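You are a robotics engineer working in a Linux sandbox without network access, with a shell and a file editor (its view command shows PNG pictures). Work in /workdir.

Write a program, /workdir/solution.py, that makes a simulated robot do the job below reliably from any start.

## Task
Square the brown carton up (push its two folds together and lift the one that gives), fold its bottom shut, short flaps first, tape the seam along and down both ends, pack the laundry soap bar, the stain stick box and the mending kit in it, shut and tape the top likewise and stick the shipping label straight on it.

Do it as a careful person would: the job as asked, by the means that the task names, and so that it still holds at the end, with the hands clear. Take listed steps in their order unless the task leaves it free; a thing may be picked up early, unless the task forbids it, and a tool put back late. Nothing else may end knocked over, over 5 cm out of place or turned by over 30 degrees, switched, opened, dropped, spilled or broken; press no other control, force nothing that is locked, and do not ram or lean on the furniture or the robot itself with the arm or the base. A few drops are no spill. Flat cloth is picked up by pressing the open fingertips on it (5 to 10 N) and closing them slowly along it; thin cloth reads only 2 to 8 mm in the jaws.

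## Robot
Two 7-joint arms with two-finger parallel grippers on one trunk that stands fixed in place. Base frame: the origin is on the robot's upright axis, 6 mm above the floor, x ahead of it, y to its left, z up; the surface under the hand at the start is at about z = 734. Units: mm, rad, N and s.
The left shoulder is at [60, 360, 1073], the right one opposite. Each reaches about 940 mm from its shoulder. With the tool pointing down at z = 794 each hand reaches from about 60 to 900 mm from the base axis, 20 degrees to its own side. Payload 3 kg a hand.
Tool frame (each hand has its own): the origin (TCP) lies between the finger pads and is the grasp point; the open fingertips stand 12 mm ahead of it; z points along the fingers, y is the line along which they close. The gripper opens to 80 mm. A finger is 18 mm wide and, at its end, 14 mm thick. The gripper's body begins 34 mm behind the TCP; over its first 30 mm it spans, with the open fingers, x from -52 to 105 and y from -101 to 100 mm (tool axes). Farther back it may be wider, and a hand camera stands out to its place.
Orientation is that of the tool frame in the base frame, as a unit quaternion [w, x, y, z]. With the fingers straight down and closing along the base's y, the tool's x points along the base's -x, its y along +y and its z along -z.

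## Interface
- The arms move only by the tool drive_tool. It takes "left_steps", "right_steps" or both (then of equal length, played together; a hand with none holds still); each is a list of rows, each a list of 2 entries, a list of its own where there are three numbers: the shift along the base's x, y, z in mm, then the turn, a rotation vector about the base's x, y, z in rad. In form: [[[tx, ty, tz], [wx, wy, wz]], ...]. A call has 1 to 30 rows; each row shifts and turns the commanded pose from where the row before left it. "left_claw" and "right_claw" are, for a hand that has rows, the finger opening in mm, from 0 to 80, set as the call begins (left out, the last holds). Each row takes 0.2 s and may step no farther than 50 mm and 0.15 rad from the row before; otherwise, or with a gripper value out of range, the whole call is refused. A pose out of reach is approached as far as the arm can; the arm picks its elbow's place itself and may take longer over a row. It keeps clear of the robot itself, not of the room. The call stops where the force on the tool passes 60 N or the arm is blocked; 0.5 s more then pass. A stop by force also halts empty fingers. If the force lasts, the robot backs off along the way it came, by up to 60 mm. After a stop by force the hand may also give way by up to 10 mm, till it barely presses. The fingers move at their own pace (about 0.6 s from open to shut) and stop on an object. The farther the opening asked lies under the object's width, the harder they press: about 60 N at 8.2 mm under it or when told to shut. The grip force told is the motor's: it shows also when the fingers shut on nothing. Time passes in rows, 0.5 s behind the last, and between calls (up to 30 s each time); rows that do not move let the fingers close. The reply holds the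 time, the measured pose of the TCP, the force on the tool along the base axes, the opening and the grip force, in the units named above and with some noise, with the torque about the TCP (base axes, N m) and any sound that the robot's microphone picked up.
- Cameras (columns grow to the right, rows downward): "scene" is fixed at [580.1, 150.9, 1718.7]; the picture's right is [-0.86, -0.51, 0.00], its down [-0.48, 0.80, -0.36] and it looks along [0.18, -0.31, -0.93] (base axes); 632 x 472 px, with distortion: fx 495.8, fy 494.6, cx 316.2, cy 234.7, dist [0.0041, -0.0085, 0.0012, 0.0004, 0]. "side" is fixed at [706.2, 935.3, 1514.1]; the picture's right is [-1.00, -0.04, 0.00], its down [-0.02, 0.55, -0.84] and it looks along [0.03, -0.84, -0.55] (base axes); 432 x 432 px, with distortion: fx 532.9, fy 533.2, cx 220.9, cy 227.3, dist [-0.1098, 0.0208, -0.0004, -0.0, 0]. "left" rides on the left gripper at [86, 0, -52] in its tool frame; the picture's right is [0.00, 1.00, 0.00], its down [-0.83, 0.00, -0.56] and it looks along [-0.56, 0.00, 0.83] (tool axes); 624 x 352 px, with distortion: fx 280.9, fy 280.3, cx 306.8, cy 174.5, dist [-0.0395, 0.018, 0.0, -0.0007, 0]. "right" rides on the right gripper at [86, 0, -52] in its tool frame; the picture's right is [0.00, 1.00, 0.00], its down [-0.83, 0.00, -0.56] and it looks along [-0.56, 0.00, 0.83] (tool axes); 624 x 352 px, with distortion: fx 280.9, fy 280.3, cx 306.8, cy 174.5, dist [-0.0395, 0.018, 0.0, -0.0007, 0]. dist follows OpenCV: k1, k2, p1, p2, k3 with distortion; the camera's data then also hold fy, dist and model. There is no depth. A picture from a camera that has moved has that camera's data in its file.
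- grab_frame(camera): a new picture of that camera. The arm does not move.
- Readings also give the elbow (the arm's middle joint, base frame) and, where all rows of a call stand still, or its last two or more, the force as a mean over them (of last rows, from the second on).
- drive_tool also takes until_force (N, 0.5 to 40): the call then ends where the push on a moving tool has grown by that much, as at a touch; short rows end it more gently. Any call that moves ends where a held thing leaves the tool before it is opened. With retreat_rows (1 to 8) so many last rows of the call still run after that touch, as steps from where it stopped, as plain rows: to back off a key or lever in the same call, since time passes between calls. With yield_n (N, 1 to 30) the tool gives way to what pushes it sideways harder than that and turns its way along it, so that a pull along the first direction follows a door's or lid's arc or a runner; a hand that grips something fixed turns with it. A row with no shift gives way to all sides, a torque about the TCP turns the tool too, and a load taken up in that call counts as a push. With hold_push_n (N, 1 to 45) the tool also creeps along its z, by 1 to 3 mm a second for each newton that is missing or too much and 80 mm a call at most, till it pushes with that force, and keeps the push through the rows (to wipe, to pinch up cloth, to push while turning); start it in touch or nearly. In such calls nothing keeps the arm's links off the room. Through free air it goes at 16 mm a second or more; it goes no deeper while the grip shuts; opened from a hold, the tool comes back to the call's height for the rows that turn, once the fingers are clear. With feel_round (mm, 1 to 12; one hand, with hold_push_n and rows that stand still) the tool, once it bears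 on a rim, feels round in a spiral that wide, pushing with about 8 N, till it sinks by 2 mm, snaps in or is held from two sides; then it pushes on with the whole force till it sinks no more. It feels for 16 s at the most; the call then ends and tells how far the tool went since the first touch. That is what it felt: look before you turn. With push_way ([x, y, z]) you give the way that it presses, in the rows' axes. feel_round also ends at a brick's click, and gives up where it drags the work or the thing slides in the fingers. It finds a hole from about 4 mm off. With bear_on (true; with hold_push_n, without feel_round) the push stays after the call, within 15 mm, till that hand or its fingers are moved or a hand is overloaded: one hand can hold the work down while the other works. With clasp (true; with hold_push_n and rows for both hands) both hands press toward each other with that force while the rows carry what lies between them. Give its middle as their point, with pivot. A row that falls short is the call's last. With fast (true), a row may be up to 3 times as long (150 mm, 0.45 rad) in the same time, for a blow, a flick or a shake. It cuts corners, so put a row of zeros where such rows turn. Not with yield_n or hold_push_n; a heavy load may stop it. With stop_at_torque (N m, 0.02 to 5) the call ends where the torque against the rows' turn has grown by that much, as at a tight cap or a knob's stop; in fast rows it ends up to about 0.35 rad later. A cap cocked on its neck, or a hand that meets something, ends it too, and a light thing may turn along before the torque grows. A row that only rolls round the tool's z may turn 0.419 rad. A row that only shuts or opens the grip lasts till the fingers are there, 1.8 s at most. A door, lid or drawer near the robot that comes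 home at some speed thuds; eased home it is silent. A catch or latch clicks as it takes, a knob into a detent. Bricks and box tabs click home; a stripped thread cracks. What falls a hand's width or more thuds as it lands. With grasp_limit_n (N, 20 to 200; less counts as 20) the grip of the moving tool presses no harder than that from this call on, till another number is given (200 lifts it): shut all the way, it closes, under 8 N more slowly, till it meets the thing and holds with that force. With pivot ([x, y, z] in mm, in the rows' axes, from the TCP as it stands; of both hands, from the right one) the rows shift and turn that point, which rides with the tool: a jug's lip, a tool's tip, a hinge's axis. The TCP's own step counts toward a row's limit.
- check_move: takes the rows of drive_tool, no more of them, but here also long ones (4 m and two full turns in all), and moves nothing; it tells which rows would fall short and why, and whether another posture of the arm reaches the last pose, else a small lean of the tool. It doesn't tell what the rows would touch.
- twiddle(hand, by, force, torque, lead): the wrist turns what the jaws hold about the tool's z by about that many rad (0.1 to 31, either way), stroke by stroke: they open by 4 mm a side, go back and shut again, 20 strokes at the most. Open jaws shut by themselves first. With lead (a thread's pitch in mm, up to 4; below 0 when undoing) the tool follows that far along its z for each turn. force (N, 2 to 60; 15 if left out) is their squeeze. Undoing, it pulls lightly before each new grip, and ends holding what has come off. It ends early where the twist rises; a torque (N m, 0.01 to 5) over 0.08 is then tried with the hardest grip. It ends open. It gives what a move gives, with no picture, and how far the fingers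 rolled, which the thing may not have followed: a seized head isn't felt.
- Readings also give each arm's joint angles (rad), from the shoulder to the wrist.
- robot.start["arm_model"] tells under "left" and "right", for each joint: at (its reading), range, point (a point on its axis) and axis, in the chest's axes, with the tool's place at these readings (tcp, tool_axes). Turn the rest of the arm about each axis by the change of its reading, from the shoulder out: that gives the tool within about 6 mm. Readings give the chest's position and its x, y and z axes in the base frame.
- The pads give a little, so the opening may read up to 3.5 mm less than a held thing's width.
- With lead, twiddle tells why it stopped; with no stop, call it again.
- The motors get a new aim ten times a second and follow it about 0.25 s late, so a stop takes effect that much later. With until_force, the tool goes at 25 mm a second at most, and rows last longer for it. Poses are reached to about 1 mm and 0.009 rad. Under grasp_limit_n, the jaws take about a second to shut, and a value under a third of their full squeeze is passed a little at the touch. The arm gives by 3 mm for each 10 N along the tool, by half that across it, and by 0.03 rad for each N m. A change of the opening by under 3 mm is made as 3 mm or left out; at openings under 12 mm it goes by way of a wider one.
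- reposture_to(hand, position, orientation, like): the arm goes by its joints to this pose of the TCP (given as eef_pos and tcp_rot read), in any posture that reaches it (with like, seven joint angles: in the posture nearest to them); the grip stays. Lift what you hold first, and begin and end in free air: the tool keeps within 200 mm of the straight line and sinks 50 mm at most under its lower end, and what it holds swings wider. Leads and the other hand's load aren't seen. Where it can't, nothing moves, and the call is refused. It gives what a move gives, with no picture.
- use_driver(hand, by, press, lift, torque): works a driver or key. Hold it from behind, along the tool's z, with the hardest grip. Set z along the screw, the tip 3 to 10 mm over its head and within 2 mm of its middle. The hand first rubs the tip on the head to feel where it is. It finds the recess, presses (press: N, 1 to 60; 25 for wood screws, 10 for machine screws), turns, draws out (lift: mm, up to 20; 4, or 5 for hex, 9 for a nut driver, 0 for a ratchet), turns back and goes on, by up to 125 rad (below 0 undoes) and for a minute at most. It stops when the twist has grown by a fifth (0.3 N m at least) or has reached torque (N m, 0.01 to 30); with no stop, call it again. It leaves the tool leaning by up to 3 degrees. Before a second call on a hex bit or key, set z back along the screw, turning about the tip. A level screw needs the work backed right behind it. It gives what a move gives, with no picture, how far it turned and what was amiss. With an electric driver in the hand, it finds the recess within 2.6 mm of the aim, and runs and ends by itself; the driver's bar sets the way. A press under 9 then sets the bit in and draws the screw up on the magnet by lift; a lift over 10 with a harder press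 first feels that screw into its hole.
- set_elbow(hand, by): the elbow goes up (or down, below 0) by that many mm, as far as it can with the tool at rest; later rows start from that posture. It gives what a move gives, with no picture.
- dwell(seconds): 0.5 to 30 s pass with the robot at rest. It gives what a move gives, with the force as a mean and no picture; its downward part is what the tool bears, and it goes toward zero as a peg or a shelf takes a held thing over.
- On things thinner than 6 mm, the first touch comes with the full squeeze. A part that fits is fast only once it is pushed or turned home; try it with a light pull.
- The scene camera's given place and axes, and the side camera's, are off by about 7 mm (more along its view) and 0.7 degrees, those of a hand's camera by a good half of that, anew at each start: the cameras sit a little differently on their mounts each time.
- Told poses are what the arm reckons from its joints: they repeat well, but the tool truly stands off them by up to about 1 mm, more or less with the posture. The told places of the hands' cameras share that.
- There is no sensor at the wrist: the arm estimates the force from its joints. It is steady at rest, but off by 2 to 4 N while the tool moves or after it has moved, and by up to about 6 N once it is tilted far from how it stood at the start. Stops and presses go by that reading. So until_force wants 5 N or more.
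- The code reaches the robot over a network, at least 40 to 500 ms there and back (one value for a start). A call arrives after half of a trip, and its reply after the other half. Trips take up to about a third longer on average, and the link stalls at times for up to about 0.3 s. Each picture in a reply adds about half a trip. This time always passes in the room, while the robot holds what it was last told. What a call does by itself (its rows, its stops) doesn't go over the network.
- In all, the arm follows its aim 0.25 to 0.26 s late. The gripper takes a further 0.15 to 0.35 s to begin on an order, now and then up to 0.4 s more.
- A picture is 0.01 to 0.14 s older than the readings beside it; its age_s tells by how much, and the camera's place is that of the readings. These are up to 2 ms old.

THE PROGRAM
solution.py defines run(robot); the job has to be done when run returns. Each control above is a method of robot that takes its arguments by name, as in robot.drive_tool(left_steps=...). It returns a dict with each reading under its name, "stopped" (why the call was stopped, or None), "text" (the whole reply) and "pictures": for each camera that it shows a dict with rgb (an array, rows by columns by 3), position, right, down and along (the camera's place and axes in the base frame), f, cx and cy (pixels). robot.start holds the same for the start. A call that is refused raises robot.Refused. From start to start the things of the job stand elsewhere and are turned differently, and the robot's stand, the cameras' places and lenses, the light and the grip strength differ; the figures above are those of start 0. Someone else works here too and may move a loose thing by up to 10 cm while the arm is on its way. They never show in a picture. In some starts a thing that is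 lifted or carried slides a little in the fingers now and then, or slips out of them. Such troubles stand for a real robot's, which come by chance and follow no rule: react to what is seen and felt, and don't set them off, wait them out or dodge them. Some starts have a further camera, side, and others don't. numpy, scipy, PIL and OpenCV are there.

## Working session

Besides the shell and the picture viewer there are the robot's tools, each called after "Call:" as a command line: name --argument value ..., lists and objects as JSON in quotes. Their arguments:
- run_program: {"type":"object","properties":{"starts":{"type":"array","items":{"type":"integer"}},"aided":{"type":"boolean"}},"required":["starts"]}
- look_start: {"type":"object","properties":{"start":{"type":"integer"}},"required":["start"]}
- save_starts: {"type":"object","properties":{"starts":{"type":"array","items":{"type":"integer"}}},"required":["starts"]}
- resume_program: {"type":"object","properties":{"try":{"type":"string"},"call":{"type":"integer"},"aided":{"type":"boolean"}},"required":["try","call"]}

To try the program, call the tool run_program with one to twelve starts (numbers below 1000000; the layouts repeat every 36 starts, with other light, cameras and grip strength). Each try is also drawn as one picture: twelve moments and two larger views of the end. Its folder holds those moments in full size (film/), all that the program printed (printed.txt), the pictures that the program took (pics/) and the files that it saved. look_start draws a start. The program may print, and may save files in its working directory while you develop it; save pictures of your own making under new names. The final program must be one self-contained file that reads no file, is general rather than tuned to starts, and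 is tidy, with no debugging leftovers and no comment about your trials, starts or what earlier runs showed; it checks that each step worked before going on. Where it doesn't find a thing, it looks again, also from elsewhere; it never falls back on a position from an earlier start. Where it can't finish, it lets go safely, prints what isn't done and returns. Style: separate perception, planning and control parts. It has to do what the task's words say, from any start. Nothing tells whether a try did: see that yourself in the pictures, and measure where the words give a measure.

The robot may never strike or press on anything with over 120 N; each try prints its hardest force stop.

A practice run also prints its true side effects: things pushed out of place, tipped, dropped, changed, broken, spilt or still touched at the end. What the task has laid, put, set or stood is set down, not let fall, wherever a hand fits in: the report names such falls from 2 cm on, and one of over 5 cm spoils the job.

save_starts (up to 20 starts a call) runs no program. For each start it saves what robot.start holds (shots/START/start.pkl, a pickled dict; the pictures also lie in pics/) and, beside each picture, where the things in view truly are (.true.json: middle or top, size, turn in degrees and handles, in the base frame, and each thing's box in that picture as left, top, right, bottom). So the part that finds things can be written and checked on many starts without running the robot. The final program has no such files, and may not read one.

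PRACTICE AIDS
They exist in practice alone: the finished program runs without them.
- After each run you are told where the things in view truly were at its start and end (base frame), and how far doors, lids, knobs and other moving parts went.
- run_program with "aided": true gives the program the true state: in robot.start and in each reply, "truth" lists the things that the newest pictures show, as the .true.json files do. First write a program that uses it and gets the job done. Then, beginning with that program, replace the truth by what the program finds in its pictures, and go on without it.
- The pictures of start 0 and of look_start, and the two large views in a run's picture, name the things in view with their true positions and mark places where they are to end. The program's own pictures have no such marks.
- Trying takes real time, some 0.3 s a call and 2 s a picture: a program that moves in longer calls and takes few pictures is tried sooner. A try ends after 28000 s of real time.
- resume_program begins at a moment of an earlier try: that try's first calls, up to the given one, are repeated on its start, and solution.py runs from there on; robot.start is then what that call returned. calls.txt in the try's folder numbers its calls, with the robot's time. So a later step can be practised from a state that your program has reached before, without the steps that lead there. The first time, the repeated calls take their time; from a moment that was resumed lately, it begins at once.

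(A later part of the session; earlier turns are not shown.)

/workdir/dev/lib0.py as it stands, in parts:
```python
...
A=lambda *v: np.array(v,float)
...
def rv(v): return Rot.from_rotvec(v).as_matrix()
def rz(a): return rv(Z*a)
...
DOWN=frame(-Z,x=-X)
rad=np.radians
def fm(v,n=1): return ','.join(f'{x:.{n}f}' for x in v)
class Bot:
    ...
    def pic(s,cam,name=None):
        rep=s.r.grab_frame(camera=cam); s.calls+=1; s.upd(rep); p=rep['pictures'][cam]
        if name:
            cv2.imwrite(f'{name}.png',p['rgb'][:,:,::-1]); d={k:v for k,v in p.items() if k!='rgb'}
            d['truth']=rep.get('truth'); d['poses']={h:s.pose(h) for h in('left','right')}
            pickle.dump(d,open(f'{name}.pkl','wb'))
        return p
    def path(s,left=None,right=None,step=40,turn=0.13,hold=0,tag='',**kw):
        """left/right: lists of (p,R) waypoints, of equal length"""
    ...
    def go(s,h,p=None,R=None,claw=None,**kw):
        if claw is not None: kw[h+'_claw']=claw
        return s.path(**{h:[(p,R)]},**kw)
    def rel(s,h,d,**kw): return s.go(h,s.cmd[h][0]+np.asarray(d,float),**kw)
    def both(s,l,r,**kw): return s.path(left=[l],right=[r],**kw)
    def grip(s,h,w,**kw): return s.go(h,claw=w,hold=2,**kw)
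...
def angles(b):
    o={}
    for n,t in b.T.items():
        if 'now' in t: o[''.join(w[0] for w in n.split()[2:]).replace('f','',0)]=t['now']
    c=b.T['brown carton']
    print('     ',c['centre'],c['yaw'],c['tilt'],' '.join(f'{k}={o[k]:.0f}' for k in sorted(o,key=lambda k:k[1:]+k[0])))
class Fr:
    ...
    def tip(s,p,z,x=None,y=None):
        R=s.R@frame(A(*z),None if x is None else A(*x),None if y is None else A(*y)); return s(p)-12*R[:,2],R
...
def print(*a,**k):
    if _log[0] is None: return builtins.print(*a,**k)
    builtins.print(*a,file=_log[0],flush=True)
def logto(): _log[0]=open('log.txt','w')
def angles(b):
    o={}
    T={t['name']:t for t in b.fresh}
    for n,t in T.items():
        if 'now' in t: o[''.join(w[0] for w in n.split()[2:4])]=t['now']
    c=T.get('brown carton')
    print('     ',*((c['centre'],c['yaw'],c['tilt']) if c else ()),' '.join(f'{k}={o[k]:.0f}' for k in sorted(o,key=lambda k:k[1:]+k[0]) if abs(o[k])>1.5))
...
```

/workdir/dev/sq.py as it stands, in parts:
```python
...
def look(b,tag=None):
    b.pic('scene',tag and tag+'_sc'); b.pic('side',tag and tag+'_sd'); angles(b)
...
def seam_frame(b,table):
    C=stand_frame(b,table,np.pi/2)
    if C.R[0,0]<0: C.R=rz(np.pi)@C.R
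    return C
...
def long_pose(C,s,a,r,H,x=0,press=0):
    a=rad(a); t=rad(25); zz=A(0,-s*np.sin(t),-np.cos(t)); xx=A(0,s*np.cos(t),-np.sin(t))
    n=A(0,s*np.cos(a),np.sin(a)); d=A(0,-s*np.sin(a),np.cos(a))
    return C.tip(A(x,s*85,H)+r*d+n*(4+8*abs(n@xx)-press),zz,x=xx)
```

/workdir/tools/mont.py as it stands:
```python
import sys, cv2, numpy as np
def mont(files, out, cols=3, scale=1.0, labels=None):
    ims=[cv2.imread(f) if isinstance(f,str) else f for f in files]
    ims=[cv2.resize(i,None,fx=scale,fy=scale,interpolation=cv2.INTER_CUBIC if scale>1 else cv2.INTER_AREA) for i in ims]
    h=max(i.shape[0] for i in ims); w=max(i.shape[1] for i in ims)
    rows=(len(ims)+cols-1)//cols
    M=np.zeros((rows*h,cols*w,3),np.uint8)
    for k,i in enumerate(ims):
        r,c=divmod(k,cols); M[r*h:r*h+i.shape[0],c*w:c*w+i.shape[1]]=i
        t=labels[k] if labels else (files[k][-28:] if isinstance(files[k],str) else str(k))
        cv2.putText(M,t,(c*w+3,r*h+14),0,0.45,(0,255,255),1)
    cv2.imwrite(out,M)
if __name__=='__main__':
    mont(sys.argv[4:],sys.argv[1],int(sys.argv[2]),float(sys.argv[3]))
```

View /workdir/v/a.png

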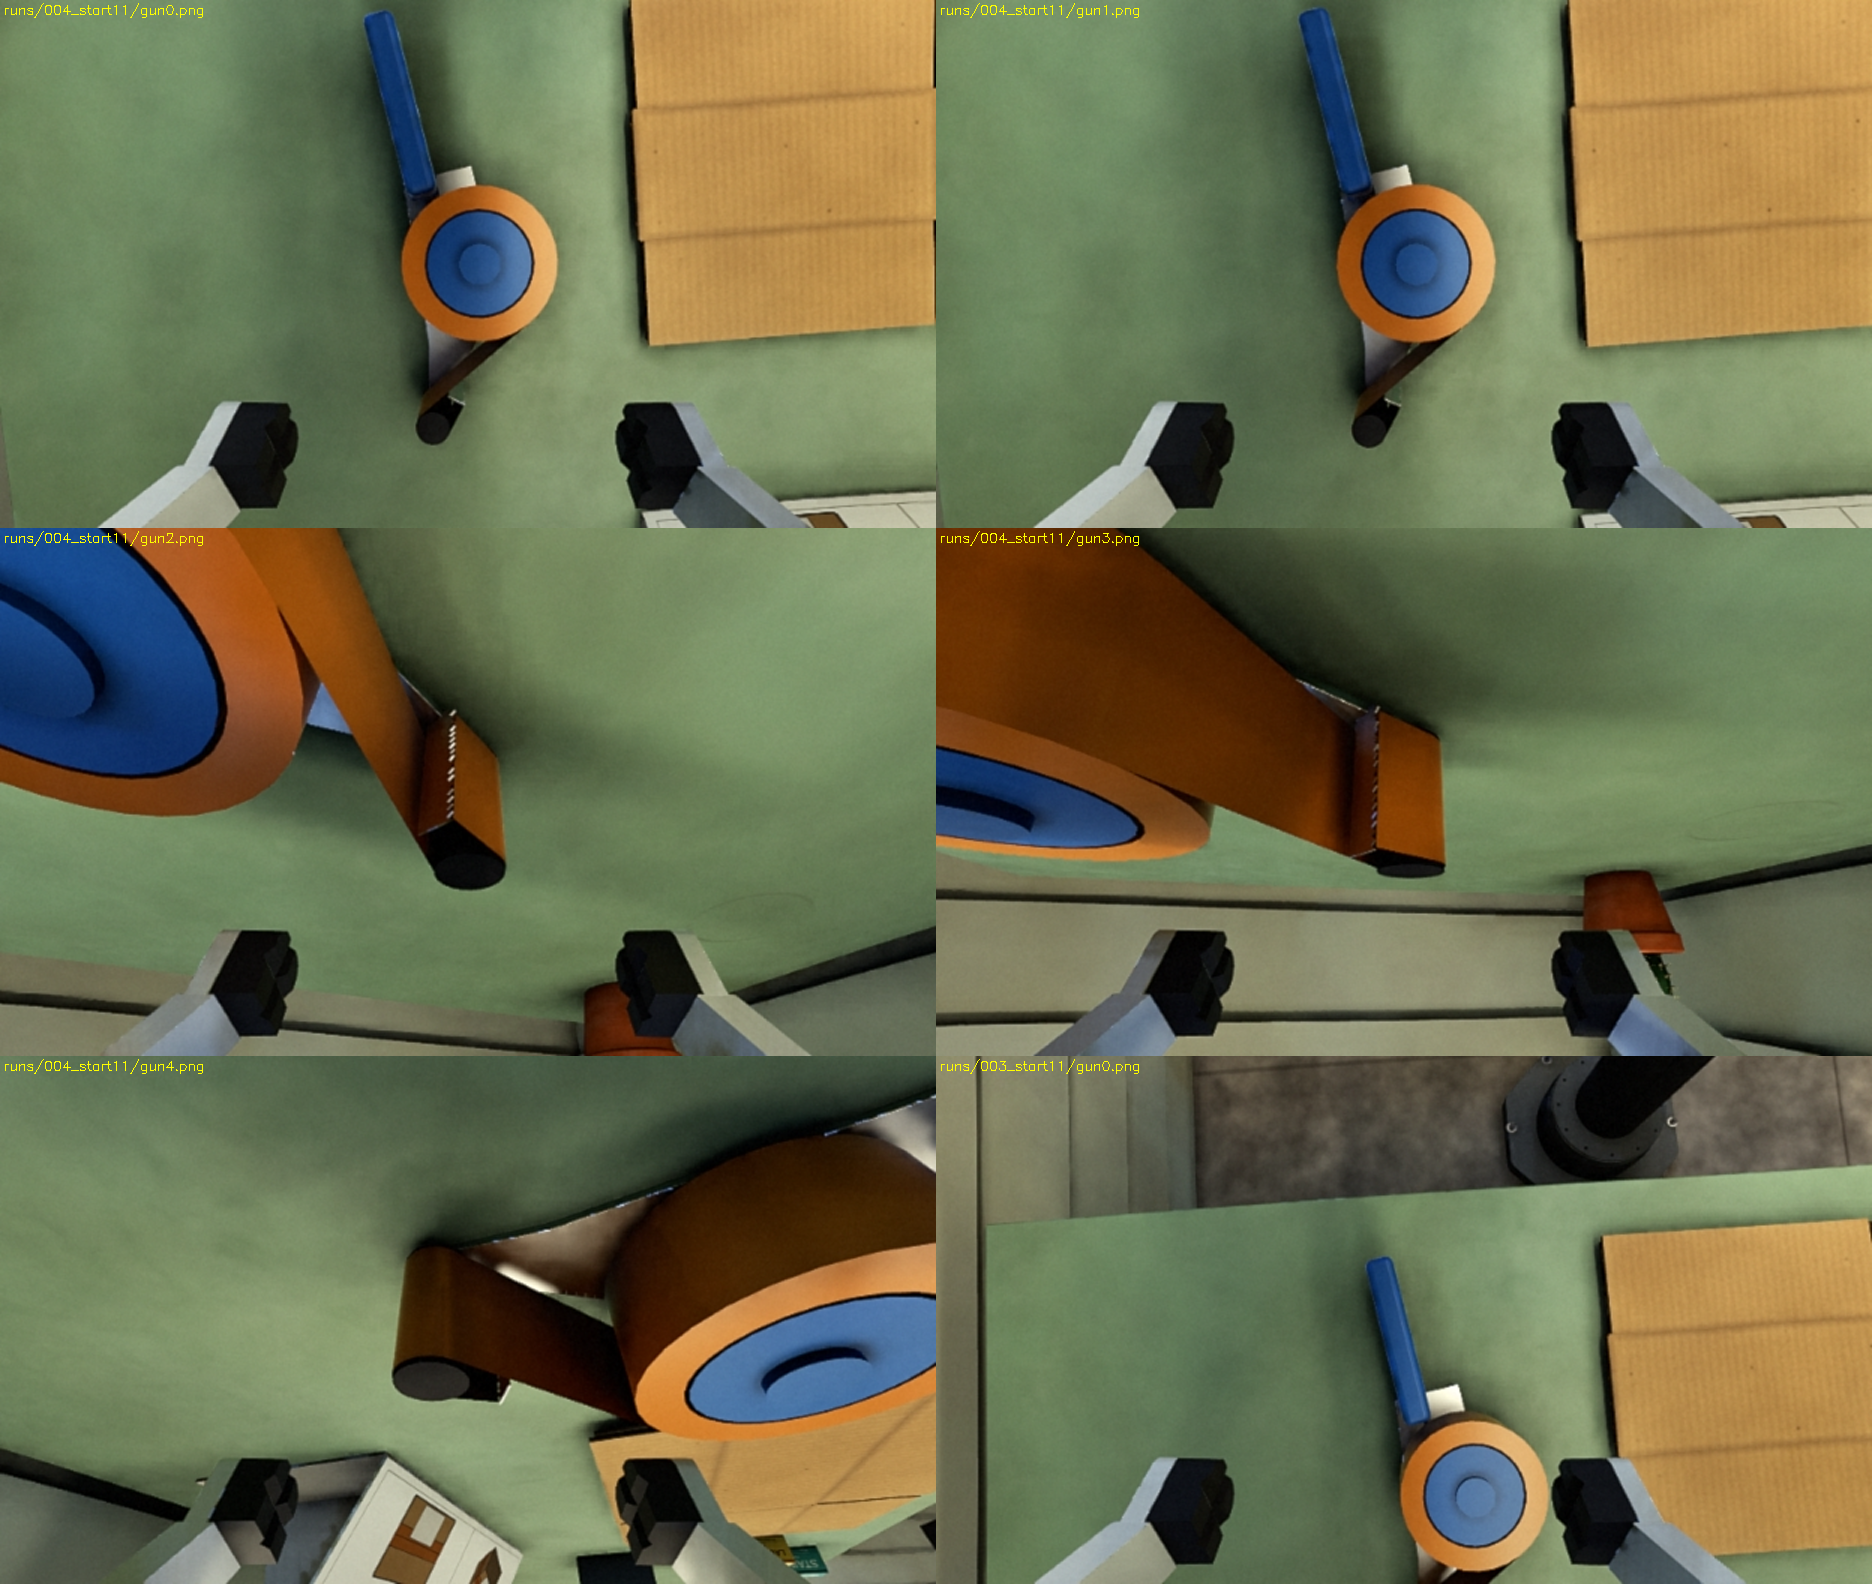

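```bash
cd /workdir && cat >> dev/sq.py <<'EOF'
GRASP=A(-40,-18,29); ROLLER=A(141,-50,29)
def gun_frame(b,table):
    t=b.T['blue tape gun']; return Fr(A(t['centre'][0],t['centre'][1],table),rz(rad(t['yaw'])))
def gun_pose(C,x,z,phi,y=0):
    RG=C.R@rv(-Y*rad(phi))@np.c_[-Z,X,-Y]
    return C(x,y,z)+RG@(GRASP-ROLLER),RG@DOWN
def mom(b,h): return fm(b.last[h+'_moment'],2)
EOF
cat > dev/e4.py <<'EOF'
def run(robot):
    logto(); b=Bot(robot); b.q=True; look(b); C=seam_frame(b,733); print(C.o,C.R[:,0]*100)
    G=gun_frame(b,733); print(b.T['blue tape gun'])
    def run(L,**kw): b.path(left=[long_pose(C,1,*p) for p in L],right=[long_pose(C,-1,*p) for p in L],**kw); angles(b)
    run([(a,55,186) for a in (30,50,70,85,92)],step=10,hold=2)
    run([(97,55,186)],step=3,hold=2)
    b.r.dwell(seconds=30); b.calls+=1
    run([(97,55,186)],hold=2)
    run([(a,55,186) for a in range(90,29,-10)]); 
    b.both((C(-85,150,330),DOWN),(C(0,-250,330),DOWN),left_claw=80,right_claw=60); angles(b)
    S=lambda z: C.tip((-85,0,z),(0,0,-1),x=(-1,0,0))
    b.both(S(270),(G(-40,-18,150),G.R@DOWN))
    b.pic('right','g0')
    b.both(S(200),(G(GRASP),G.R@DOWN),step=10); angles(b)
    b.go('left',*S(190),hold=2); angles(b)
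    b.go('left',*S(184),hold=2); angles(b)
    b.grip('right',0,grasp_limit_n=200); b.pic('right','g1')
    b.rel('right',Z*200,hold=3); print(mom(b,'right'),b.last['right_grasp_force']); b.pic('right','g2')
    b.path(right=[gun_pose(C,170,230,0,-200),gun_pose(C,170,230,0)],hold=3); print(mom(b,'right')); look(b,'a'); b.pic('right','g3'); print(b.T['blue tape gun'])
EOF
./mk dev/sq.py dev/e4.py
```

```text
(no output)
```

Call:
resume_program --try "runs/014_start2" --call 101 --aided true

```text
start 2: the program crashed; ended at 287 s after 2 calls; force stops 0; side effects: pc kit broken; picture: runs/015_start2/film.png
truly, at the start (base frame, mm): brown carton middle [602.0, -132.0, 735.0], turned -84.0 degrees; laundry soap bar middle [576.0, 73.0, 750.0], turned 175.0 degrees; brown carton inside top [557.0, -137.0, 821.0], turned -84.0 degrees; stain stick box middle [439.0, 116.0, 751.0], turned -74.0 degrees; mending kit middle [608.0, 188.0, 747.0], turned -167.0 degrees; shipping label middle [728.0, 148.0, 808.0], turned -100.0 degrees; brown carton back wall middle [618.0, -301.0, 744.0], turned to 178.0 degrees (shut 90.0, open 0.0); brown carton back top flap middle [712.0, -292.0, 744.0], turned to 0.0 degrees (shut 90.0, open 0.0); brown carton right wall middle [622.0, -336.0, 738.0], turned to 2.0 degrees (shut 90.0, open 0.0); brown carton back bottom flap middle [525.0, -310.0, 744.0], turned to 0.0 degrees (shut 90.0, open 0.0); brown carton right top flap middle [711.0, -327.0, 738.0], turned to -0.0 degrees (shut 90.0, open 0.0); brown carton right bottom flap middle [532.0, -345.0, 738.0], turned to -0.0 degrees (shut 90.0, open 0.0); brown carton left wall middle [598.0, -97.0, 741.0], turned to 2.0 degrees (shut 90.0, open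 0.0); brown carton front top flap middle [695.0, -123.0, 735.0], turned to 0.0 degrees (shut 90.0, open 0.0); brown carton left top flap middle [688.0, -88.0, 741.0], turned to 0.0 degrees (shut 90.0, open 0.0); brown carton front bottom flap middle [508.0, -141.0, 735.0], turned to 0.0 degrees (shut 90.0, open 0.0)
truly, at the end (base frame, mm): brown carton middle [572.0, -61.0, 869.0], turned -180.0 degrees; laundry soap bar middle [480.0, 331.0, 750.0], turned 180.0 degrees; brown carton inside top [573.0, -147.0, 914.0], turned -180.0 degrees; stain stick box middle [451.0, 420.0, 751.0], turned 0.0 degrees; mending kit middle [621.0, 380.0, 747.0], turned -180.0 degrees; shipping label middle [728.0, 148.0, 808.0], turned -100.0 degrees; brown carton front bottom flap middle [573.0, -91.0, 951.0], turned to 44.0 degrees (shut 90.0, open 0.0); brown carton back bottom flap middle [567.0, -204.0, 951.0], turned to 44.3 degrees (shut 90.0, open 0.0); brown carton back wall middle [567.0, -234.0, 869.0], turned to 92.2 degrees (shut 90.0, open 0.0); brown carton left bottom flap middle [649.0, -146.0, 912.0], turned to 95.3 degrees (shut 90.0, open 0.0); brown carton right bottom flap middle [491.0, -149.0, 913.0], turned to 93.7 degrees (shut 90.0, open 0.0); brown carton left wall middle [692.0, -147.0, 869.0], turned to 87.8 degrees (shut 90.0, open 0.0); brown carton right wall middle [448.0, -148.0, 869.0], turned to 87.8 degrees (shut 90.0, open 0.0); brown carton back top flap middle [567.0, -234.0, 775.0], turned to 0.4 degrees (shut 90.0, open 0.0); brown carton front top flap middle [572.0, -61.0, 775.0], turned to 0.5 degrees (shut 90.0, open 0.0); brown carton left top flap middle [692.0, -147.0, 779.0], turned to -0.0 degrees (shut 90.0, open 0.0)
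truly, parts that move: brown carton back wall turns from 90 (shut) to 0 (open) degrees: 178 at the start, 91.5 to 178 on the way, 92.2 at the end; brown carton back top flap turns from 90 (shut) to 0 (open) degrees: 0 at the start, 0 to 0.7 on the way, 0.4 at the end; brown carton right wall turns from 90 (shut) to 0 (open) degrees: 2 at the start, 2 to 88.5 on the way, 87.8 at the end; brown carton back bottom flap turns from 90 (shut) to 0 (open) degrees: 0 at the start, -1 to 84.8 on the way, 44.3 at the end; brown carton right top flap turns from 90 (shut) to 0 (open) degrees: -0 at the start, -0 to -0 on the way, 0 at the end; brown carton right bottom flap turns from 90 (shut) to 0 (open) degrees: -0 at the start, -0 to 153.4 on the way, 93.7 at the end; brown carton left wall turns from 90 (shut) to 0 (open) degrees: 2 at the start, 2 to 88.5 on the way, 87.8 at the end; brown carton front top flap turns from 90 (shut) to 0 (open) degrees: 0 at the start, 0 to 0.6 on the way, 0.5 at the end
Traceback (most recent call last):
  File "solution.py", line 194, in run
    G=gun_frame(b,733); print(b.T['blue tape gun'])
  File "solution.py", line 187, in gun_frame
    t=b.T['blue tape gun']; return Fr(A(t['centre'][0],t['centre'][1],table),rz(rad(t['yaw'])))
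      ~~~^^^^^^^^^^^^^^^^^
KeyError: 'blue tape gun'
```

```bash
cd /workdir && L=$(./last) && cat $L/log.txt && python3 tools/mont.py v/a.png 3 1 $L/a_s[cd].png $L/g[0-3].png; tail -1 $L/calls.txt
```

```text
      [572.0, -61.0, 869.0] -180.0 90 bb=44 fb=44 lb=95 rb=94 bw=92 lw=88 rw=88
[ 570.  -147.5  733. ] [100.    0.4   0. ]
103 287.3 s grab_frame[ WARN:0@0.008] global loadsave.cpp:275 findDecoder imread_('/workdir/runs/015_start2/a_s[cd].png'): can't open/read file: check file path/integrity
[ WARN:0@0.008] global loadsave.cpp:275 findDecoder imread_('/workdir/runs/015_start2/g[0-3].png'): can't open/read file: check file path/integrity
Traceback (most recent call last):
  File "/workdir/tools/mont.py", line 14, in <module>
    mont(sys.argv[4:],sys.argv[1],int(sys.argv[2]),float(sys.argv[3]))
    ~~~~^^^^^^^^^^^^^^^^^^^^^^^^^^^^^^^^^^^^^^^^^^^^^^^^^^^^^^^^^^^^^^
  File "/workdir/tools/mont.py", line 4, in mont
    ims=[cv2.resize(i,None,fx=scale,fy=scale,interpolation=cv2.INTER_CUBIC if scale>1 else cv2.INTER_AREA) for i in ims]
         ~~~~~~~~~~^^^^^^^^^^^^^^^^^^^^^^^^^^^^^^^^^^^^^^^^^^^^^^^^^^^^^^^^^^^^^^^^^^^^^^^^^^^^^^^^^^^^^^^
cv2.error: OpenCV(4.12.0) /io/opencv/modules/imgproc/src/resize.cpp:4208: error: (-215:Assertion failed) !ssize.empty() in function 'resize'
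```

View /workdir/v/a.png

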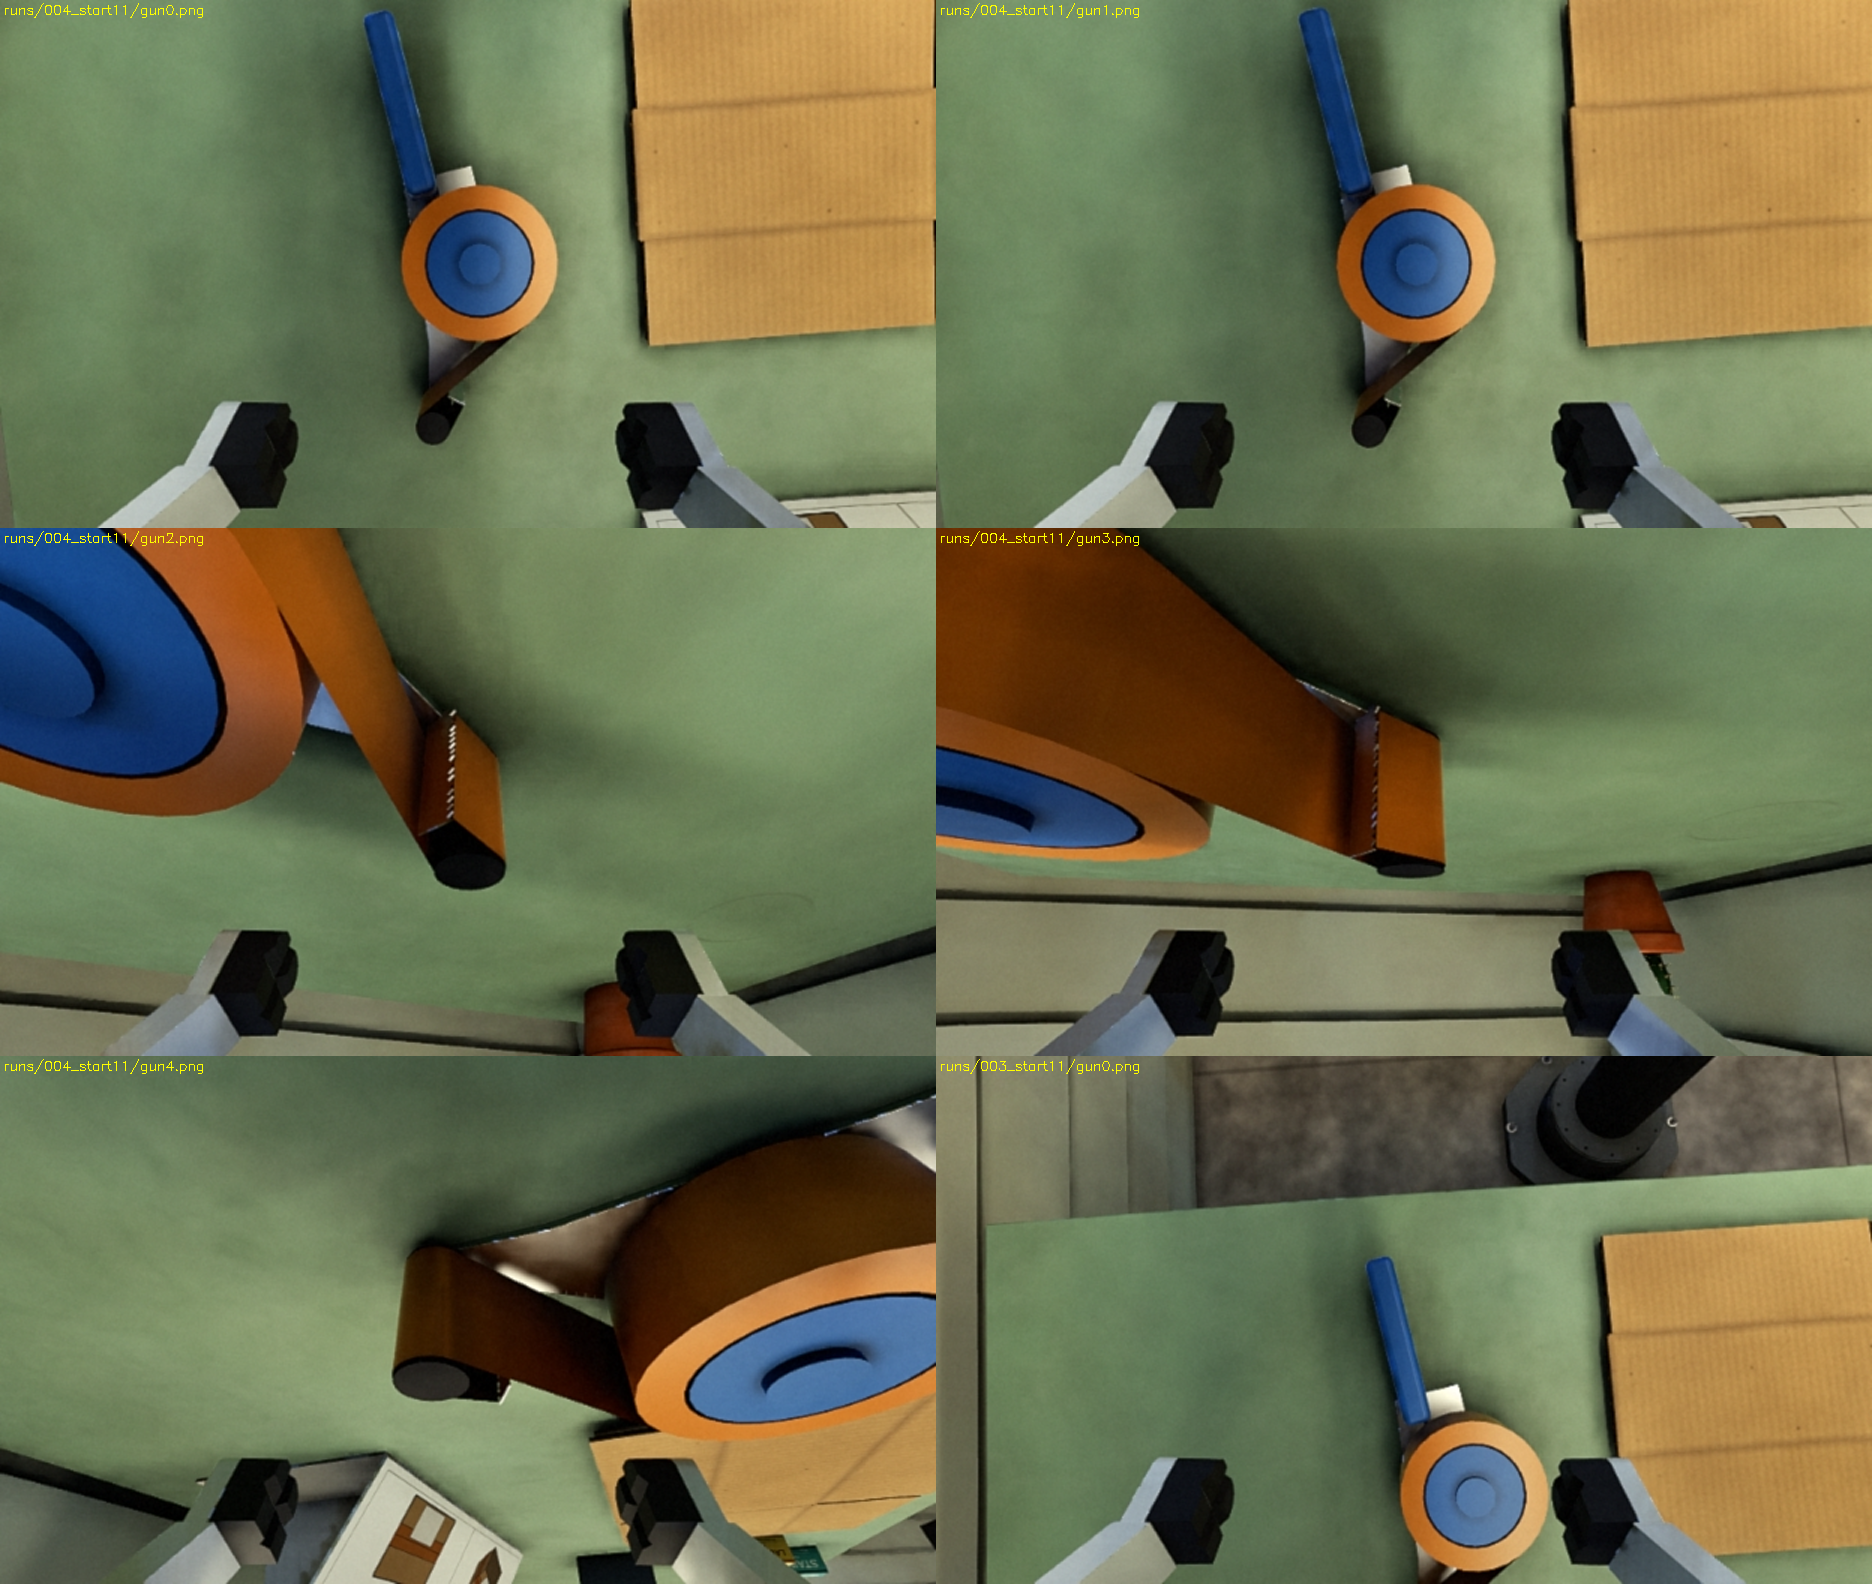

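```bash
cd /workdir && sed -i "s/G=gun_frame(b,733); print(b.T\['blue tape gun'\])/G=Fr(A(752,-485,733),rz(rad(3)))/; s/; print(b.T\['blue tape gun'\])/; print(b.T.get('blue tape gun'))/" dev/e4.py && ./mk dev/sq.py dev/e4.py; rm v/a.png
```

```text
(no output)
```

Call:
resume_program --try "runs/014_start2" --call 101 --aided true

```text
start 2: the program crashed; ended at 287 s after 2 calls; force stops 0; side effects: pc kit broken; picture: runs/016_start2/film.png
truly, at the start (base frame, mm): brown carton middle [602.0, -132.0, 735.0], turned -84.0 degrees; laundry soap bar middle [576.0, 73.0, 750.0], turned 175.0 degrees; brown carton inside top [557.0, -137.0, 821.0], turned -84.0 degrees; stain stick box middle [439.0, 116.0, 751.0], turned -74.0 degrees; mending kit middle [608.0, 188.0, 747.0], turned -167.0 degrees; shipping label middle [728.0, 148.0, 808.0], turned -100.0 degrees; brown carton back wall middle [618.0, -301.0, 744.0], turned to 178.0 degrees (shut 90.0, open 0.0); brown carton back top flap middle [712.0, -292.0, 744.0], turned to 0.0 degrees (shut 90.0, open 0.0); brown carton right wall middle [622.0, -336.0, 738.0], turned to 2.0 degrees (shut 90.0, open 0.0); brown carton back bottom flap middle [525.0, -310.0, 744.0], turned to 0.0 degrees (shut 90.0, open 0.0); brown carton right top flap middle [711.0, -327.0, 738.0], turned to -0.0 degrees (shut 90.0, open 0.0); brown carton right bottom flap middle [532.0, -345.0, 738.0], turned to -0.0 degrees (shut 90.0, open 0.0); brown carton left wall middle [598.0, -97.0, 741.0], turned to 2.0 degrees (shut 90.0, open 0.0); brown carton front top flap middle [695.0, -123.0, 735.0], turned to 0.0 degrees (shut 90.0, open 0.0); brown carton left top flap middle [688.0, -88.0,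 741.0], turned to 0.0 degrees (shut 90.0, open 0.0); brown carton front bottom flap middle [508.0, -141.0, 735.0], turned to 0.0 degrees (shut 90.0, open 0.0)
truly, at the end (base frame, mm): brown carton middle [572.0, -61.0, 869.0], turned -180.0 degrees; laundry soap bar middle [480.0, 331.0, 750.0], turned 180.0 degrees; brown carton inside top [573.0, -147.0, 914.0], turned -180.0 degrees; stain stick box middle [451.0, 420.0, 751.0], turned 0.0 degrees; mending kit middle [621.0, 380.0, 747.0], turned -180.0 degrees; shipping label middle [728.0, 148.0, 808.0], turned -100.0 degrees; brown carton front bottom flap middle [573.0, -91.0, 951.0], turned to 44.0 degrees (shut 90.0, open 0.0); brown carton back bottom flap middle [567.0, -204.0, 951.0], turned to 44.3 degrees (shut 90.0, open 0.0); brown carton back wall middle [567.0, -234.0, 869.0], turned to 92.2 degrees (shut 90.0, open 0.0); brown carton left bottom flap middle [649.0, -146.0, 912.0], turned to 95.3 degrees (shut 90.0, open 0.0); brown carton right bottom flap middle [491.0, -149.0, 913.0], turned to 93.7 degrees (shut 90.0, open 0.0); brown carton right wall middle [448.0, -148.0, 869.0], turned to 87.8 degrees (shut 90.0, open 0.0); brown carton back top flap middle [567.0, -234.0, 775.0], turned to 0.4 degrees (shut 90.0, open 0.0); brown carton front top flap middle [572.0, -61.0, 775.0], turned to 0.5 degrees (shut 90.0, open 0.0); brown carton left top flap middle [692.0, -147.0, 779.0], turned to -0.0 degrees (shut 90.0, open 0.0); brown carton right top flap middle [448.0, -148.0, 779.0], turned to 0.0 degrees (shut 90.0, open 0.0)
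truly, parts that move: brown carton back wall turns from 90 (shut) to 0 (open) degrees: 178 at the start, 92.2 to 178 on the way, 92.2 at the end; brown carton back top flap turns from 90 (shut) to 0 (open) degrees: 0 at the start, 0 to 0.4 on the way, 0.4 at the end; brown carton right wall turns from 90 (shut) to 0 (open) degrees: 2 at the start, 2 to 87.8 on the way, 87.8 at the end; brown carton back bottom flap turns from 90 (shut) to 0 (open) degrees: 0 at the start, 0 to 44.3 on the way, 44.3 at the end; brown carton right top flap turns from 90 (shut) to 0 (open) degrees: -0 at the start, -0 to -0 on the way, 0 at the end; brown carton right bottom flap turns from 90 (shut) to 0 (open) degrees: -0 at the start, -0 to 93.7 on the way, 93.7 at the end; brown carton left wall turns from 90 (shut) to 0 (open) degrees: 2 at the start, 2 to 2 on the way, 2 at the end; brown carton front top flap turns from 90 (shut) to 0 (open) degrees: 0 at the start, 0 to 0.5 on the way, 0.5 at the end
Traceback (most recent call last):
  File "solution.py", line 193, in run
    logto(); b=Bot(robot); b.q=True; look(b); C=seam_frame(b,733); print(C.o,C.R[:,0]*100)
                                                ~~~~~~~~~~^^^^^^^
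  File "solution.py", line 177, in seam_frame
    C=stand_frame(b,table,np.pi/2)
  File "solution.py", line 174, in stand_frame
    l,r=g(' left wall'),g(' right wall'); o=(l+r)/2; o[2]=table; d=l-r
        ~^^^^^^^^^^^^^^
  File "solution.py", line 173, in <lambda>
    T={t['name']:t for t in b.fresh}; g=lambda n:A(*T['brown carton'+n]['centre'])
                                                    ~^^^^^^^^^^^^^^^^^^
KeyError: 'brown carton left wall'
```

```bash
cd /workdir && L=$(./last) && cat $L/log.txt && python3 tools/mont.py v/a.png 3 1 $L/a_s[cd].png $L/g[0-3].png; tail -1 $L/calls.txt
```

```text
      [572.0, -61.0, 869.0] -180.0 90 bb=44 fb=44 lb=95 rb=94 bw=92 rw=88
103 287.3 s grab_frame[ WARN:0@0.008] global loadsave.cpp:275 findDecoder imread_('/workdir/runs/016_start2/a_s[cd].png'): can't open/read file: check file path/integrity
[ WARN:0@0.008] global loadsave.cpp:275 findDecoder imread_('/workdir/runs/016_start2/g[0-3].png'): can't open/read file: check file path/integrity
Traceback (most recent call last):
  File "/workdir/tools/mont.py", line 14, in <module>
    mont(sys.argv[4:],sys.argv[1],int(sys.argv[2]),float(sys.argv[3]))
    ~~~~^^^^^^^^^^^^^^^^^^^^^^^^^^^^^^^^^^^^^^^^^^^^^^^^^^^^^^^^^^^^^^
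  File "/workdir/tools/mont.py", line 4, in mont
    ims=[cv2.resize(i,None,fx=scale,fy=scale,interpolation=cv2.INTER_CUBIC if scale>1 else cv2.INTER_AREA) for i in ims]
         ~~~~~~~~~~^^^^^^^^^^^^^^^^^^^^^^^^^^^^^^^^^^^^^^^^^^^^^^^^^^^^^^^^^^^^^^^^^^^^^^^^^^^^^^^^^^^^^^^
cv2.error: OpenCV(4.12.0) /io/opencv/modules/imgproc/src/resize.cpp:4208: error: (-215:Assertion failed) !ssize.empty() in function 'resize'
```

View /workdir/v/a.png

```text
The path /workdir/v/a.png does not exist. Please provide a valid path.
```

```bash
cd /workdir && sed -i "s/look(b); C=seam_frame(b,733); print(C.o,C.R\[:,0\]\*100)/C=Fr(A(570,-147.5,733),rz(.004))/" dev/e4.py && ./mk dev/sq.py dev/e4.py
```

```text
(no output)
```

Call:
resume_program --try "runs/014_start2" --call 101 --aided true

```text
start 2: the program ran to its end; ended at 344 s after 20 calls; force stops 0; side effects: pc kit broken; parcel back bottom is still touched; parcel front bottom is still touched; pc gun is still touched; picture: runs/017_start2/film.png
truly, at the start (base frame, mm): brown carton middle [602.0, -132.0, 735.0], turned -84.0 degrees; laundry soap bar middle [576.0, 73.0, 750.0], turned 175.0 degrees; brown carton inside top [557.0, -137.0, 821.0], turned -84.0 degrees; stain stick box middle [439.0, 116.0, 751.0], turned -74.0 degrees; mending kit middle [608.0, 188.0, 747.0], turned -167.0 degrees; shipping label middle [728.0, 148.0, 808.0], turned -100.0 degrees; brown carton back wall middle [618.0, -301.0, 744.0], turned to 178.0 degrees (shut 90.0, open 0.0); brown carton back top flap middle [712.0, -292.0, 744.0], turned to 0.0 degrees (shut 90.0, open 0.0); brown carton right wall middle [622.0, -336.0, 738.0], turned to 2.0 degrees (shut 90.0, open 0.0); brown carton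 back bottom flap middle [525.0, -310.0, 744.0], turned to 0.0 degrees (shut 90.0, open 0.0); brown carton right top flap middle [711.0, -327.0, 738.0], turned to -0.0 degrees (shut 90.0, open 0.0); brown carton right bottom flap middle [532.0, -345.0, 738.0], turned to -0.0 degrees (shut 90.0, open 0.0); brown carton left wall middle [598.0, -97.0, 741.0], turned to 2.0 degrees (shut 90.0, open 0.0); brown carton front top flap middle [695.0, -123.0, 735.0], turned to 0.0 degrees (shut 90.0, open 0.0); brown carton left top flap middle [688.0, -88.0, 741.0], turned to 0.0 degrees (shut 90.0, open 0.0); brown carton front bottom flap middle [508.0, -141.0, 735.0], turned to 0.0 degrees (shut 90.0, open 0.0)
truly, at the end (base frame, mm): brown carton middle [571.0, -61.0, 869.0], turned -180.0 degrees; laundry soap bar middle [480.0, 331.0, 750.0], turned 180.0 degrees; stain stick box middle [451.0, 420.0, 751.0], turned 0.0 degrees; mending kit middle [621.0, 380.0, 747.0], turned -180.0 degrees; shipping label middle [728.0, 148.0, 808.0], turned -100.0 degrees; brown carton right bottom flap middle [490.0, -149.0, 913.0], turned to 93.6 degrees (shut 90.0, open 0.0); blue tape gun middle [780.0, -421.0, 1036.0], turned -26.0 degrees; brown carton right wall middle [447.0, -148.0, 869.0], turned to 88.1 degrees (shut 90.0, open 0.0); brown carton back bottom flap middle [566.0, -191.0, 920.0], turned to 90.1 degrees (shut 90.0, open 0.0); brown carton front bottom flap middle [572.0, -104.0, 920.0], turned to 90.4 degrees (shut 90.0, open 0.0); brown carton back wall middle [567.0, -234.0, 869.0], turned to 91.9 degrees (shut 90.0, open 0.0); brown carton right top flap middle [447.0, -148.0, 779.0], turned to 0.0 degrees (shut 90.0, open 0.0); brown carton left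 bottom flap middle [648.0, -146.0, 912.0], turned to 95.3 degrees (shut 90.0, open 0.0); brown carton back top flap middle [567.0, -234.0, 775.0], turned to 0.6 degrees (shut 90.0, open 0.0); brown carton front top flap middle [571.0, -61.0, 775.0], turned to 0.4 degrees (shut 90.0, open 0.0); brown carton left wall middle [691.0, -147.0, 869.0], turned to 88.1 degrees (shut 90.0, open 0.0)
truly, parts that move: brown carton back wall turns from 90 (shut) to 0 (open) degrees: 178 at the start, 91.9 to 178 on the way, 91.9 at the end; brown carton back top flap turns from 90 (shut) to 0 (open) degrees: 0 at the start, 0 to 0.6 on the way, 0.6 at the end; brown carton right wall turns from 90 (shut) to 0 (open) degrees: 2 at the start, 2 to 88.1 on the way, 88.1 at the end; brown carton back bottom flap turns from 90 (shut) to 0 (open) degrees: 0 at the start, 0 to 90.4 on the way, 90.1 at the end; brown carton right top flap turns from 90 (shut) to 0 (open) degrees: -0 at the start, -0 to -0 on the way, 0 at the end; brown carton right bottom flap turns from 90 (shut) to 0 (open) degrees: -0 at the start, -0 to 93.7 on the way, 93.6 at the end; brown carton left wall turns from 90 (shut) to 0 (open) degrees: 2 at the start, 2 to 88.1 on the way, 88.1 at the end; brown carton front top flap turns from 90 (shut) to 0 (open) degrees: 0 at the start, 0 to 0.7 on the way, 0.4 at the end
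```

```bash
cd /workdir && L=$(./last) && cat $L/log.txt && python3 tools/mont.py v/a.png 3 1 $L/a_s[cd].png $L/g[0-3].png; tail -1 $L/calls.txt
```

```text
[1]  t=290.3 |l 571,-112,938 e 1.1,0.8,2.7 F 0.0,3.2,5.0 g60 q 0.8,0.5,-0.0,1.8,0.6,0.6,-1.3 |r 570,-183,938 e 0.4,-0.5,2.1 F -0.3,-2.4,9.1 g60 q 0.7,0.2,-0.5,2.3,0.8,0.8,-1.9 
      [573.0, -60.0, 869.0] -180.0 90 bb=89 fb=88 lb=95 rb=94 bw=92 rw=88
[2]  t=291.7 |l 571,-112,936 e 0.8,1.0,4.7 F 0.0,2.6,7.1 g60 q 0.7,0.5,-0.0,1.8,0.6,0.6,-1.3 |r 571,-183,936 e 0.8,-0.8,4.8 F -2.2,-1.8,13.9 g60 q 0.7,0.2,-0.5,2.3,0.8,0.8,-1.9 
      [573.0, -60.0, 869.0] -180.0 90 bb=90 fb=90 lb=95 rb=94 bw=92 rw=88
[4]  t=323.4 |l 571,-112,936 e 0.8,1.0,4.7 F -0.2,2.6,7.2 g60 q 0.7,0.5,-0.0,1.8,0.6,0.6,-1.3 |r 571,-183,936 e 0.8,-0.7,4.8 F -2.3,-1.7,13.8 g60 q 0.7,0.2,-0.5,2.3,0.8,0.8,-1.9 
      [573.0, -60.0, 869.0] -180.0 90 bb=90 fb=90 lb=95 rb=94 bw=92 rw=88
[5]  t=325.4 |l 570,-78,981 e 0.2,-0.0,-1.1 F -1.2,-1.5,-2.4 g60 q 0.7,0.4,-0.1,1.9,0.6,0.7,-1.3 |r 570,-217,981 e 0.2,0.5,-1.1 F -1.8,2.8,-1.1 g60 q 0.7,0.1,-0.5,2.3,0.6,0.8,-1.8 
      [571.0, -60.0, 869.0] -180.0 90 bb=54 fb=54 lb=95 rb=94 bw=92 rw=88
[6]  t=328.5 |l 484,2,1062 e -0.3,-0.6,-0.5 F 0.0,-0.4,-1.7 g80 q 1.0,0.0,-0.3,2.1,0.0,1.1,0.7 |r 572,-396,1062 e 1.2,1.0,-1.3 F -1.8,0.0,1.0 g60 q 0.4,-0.1,-0.5,2.2,-0.1,1.0,-0.0 
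      [571.0, -60.0, 869.0] -180.0 90 bb=54 fb=54 lb=95 rb=94 bw=92 rw=88
[7]  t=330.6 |l 485,-148,1013 e -0.0,-0.7,-1.6 F 0.1,0.0,-1.0 g80 q 1.1,0.4,-0.2,1.7,0.1,1.1,0.8 |r 714,-505,881 e 0.6,0.4,-1.8 F -0.2,-0.7,0.8 g60 q 0.2,0.7,-0.5,1.7,0.4,0.9,-0.5 
[9]  t=333.9 |l 486,-149,948 e 0.6,-0.8,2.5 F -0.6,-0.7,5.4 g80 q 1.1,0.5,-0.2,1.7,0.1,0.9,0.8 |r 714,-505,761 e 0.5,0.5,-0.6 F -1.2,-0.5,-0.4 g60 q 0.1,0.9,-0.4,1.7,0.5,0.7,-0.6 
      [571.0, -60.0, 869.0] -180.0 90 bb=73 fb=74 lb=95 rb=94 bw=92 rw=88
[10]  t=335.0 |l 485,-149,939 e 0.4,-1.2,3.7 F -0.3,-0.9,7.1 g80 q 1.1,0.5,-0.2,1.7,0.1,0.9,0.8 
      [571.0, -61.0, 869.0] -180.0 90 bb=84 fb=84 lb=95 rb=94 bw=92 rw=88
[11]  t=336.2 |l 486,-149,934 e 0.5,-1.5,5.4 F -0.2,-0.1,9.5 g79 q 1.1,0.5,-0.2,1.7,0.1,0.9,0.8 
      [571.0, -61.0, 869.0] -180.0 90 bb=89 fb=90 lb=95 rb=94 bw=92 rw=88
[12]  t=338.3 |r 713,-504,761 e 0.0,0.6,-0.7 F -0.1,1.2,1.6 g22 q 0.1,0.9,-0.4,1.7,0.5,0.7,-0.6 
[14]  t=340.6 |r 713,-504,961 e 0.3,1.0,-1.3 F -0.7,0.9,-3.6 g22 q 0.2,0.5,-0.5,1.7,0.3,1.0,-0.5 
-0.05,0.26,0.05 61.9
   SHORT right [ -29.9 -273.2  -86.9] -0.26,1.12,-0.20,0.45,0.91,2.16,0.55 right hand would fall short: row 1 (row 1: the arm is stretched; short by 59.0 mm and 0.0 rad; no clear posture reaches the last pose from here; it does with the tool turned by [0.332, -0.157, -0.367] rad about the base axes)
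[17]  t=344.0 |r 742,-420,1057 e 0.0,0.0,0.0 F -1.2,1.5,-2.8 g22 q -0.3,1.1,-0.2,0.4,0.9,2.2,0.6 
-0.08,0.22,0.59
      [571.0, -61.0, 869.0] -180.0 90 bb=90 fb=90 lb=95 rb=94 bw=92 lw=88 rw=88
{'name': 'blue tape gun', 'centre': [779.0, -421.0, 1036.0], 'size': [307.0, 125.0, 58.0], 'yaw': -26.0, 'tilt': 51, 'foot_top_z': [889.0, 1182.0], 'handles': [[707.0, -403.0, 1095.0]]}
121 344.4 s grab_frame
```

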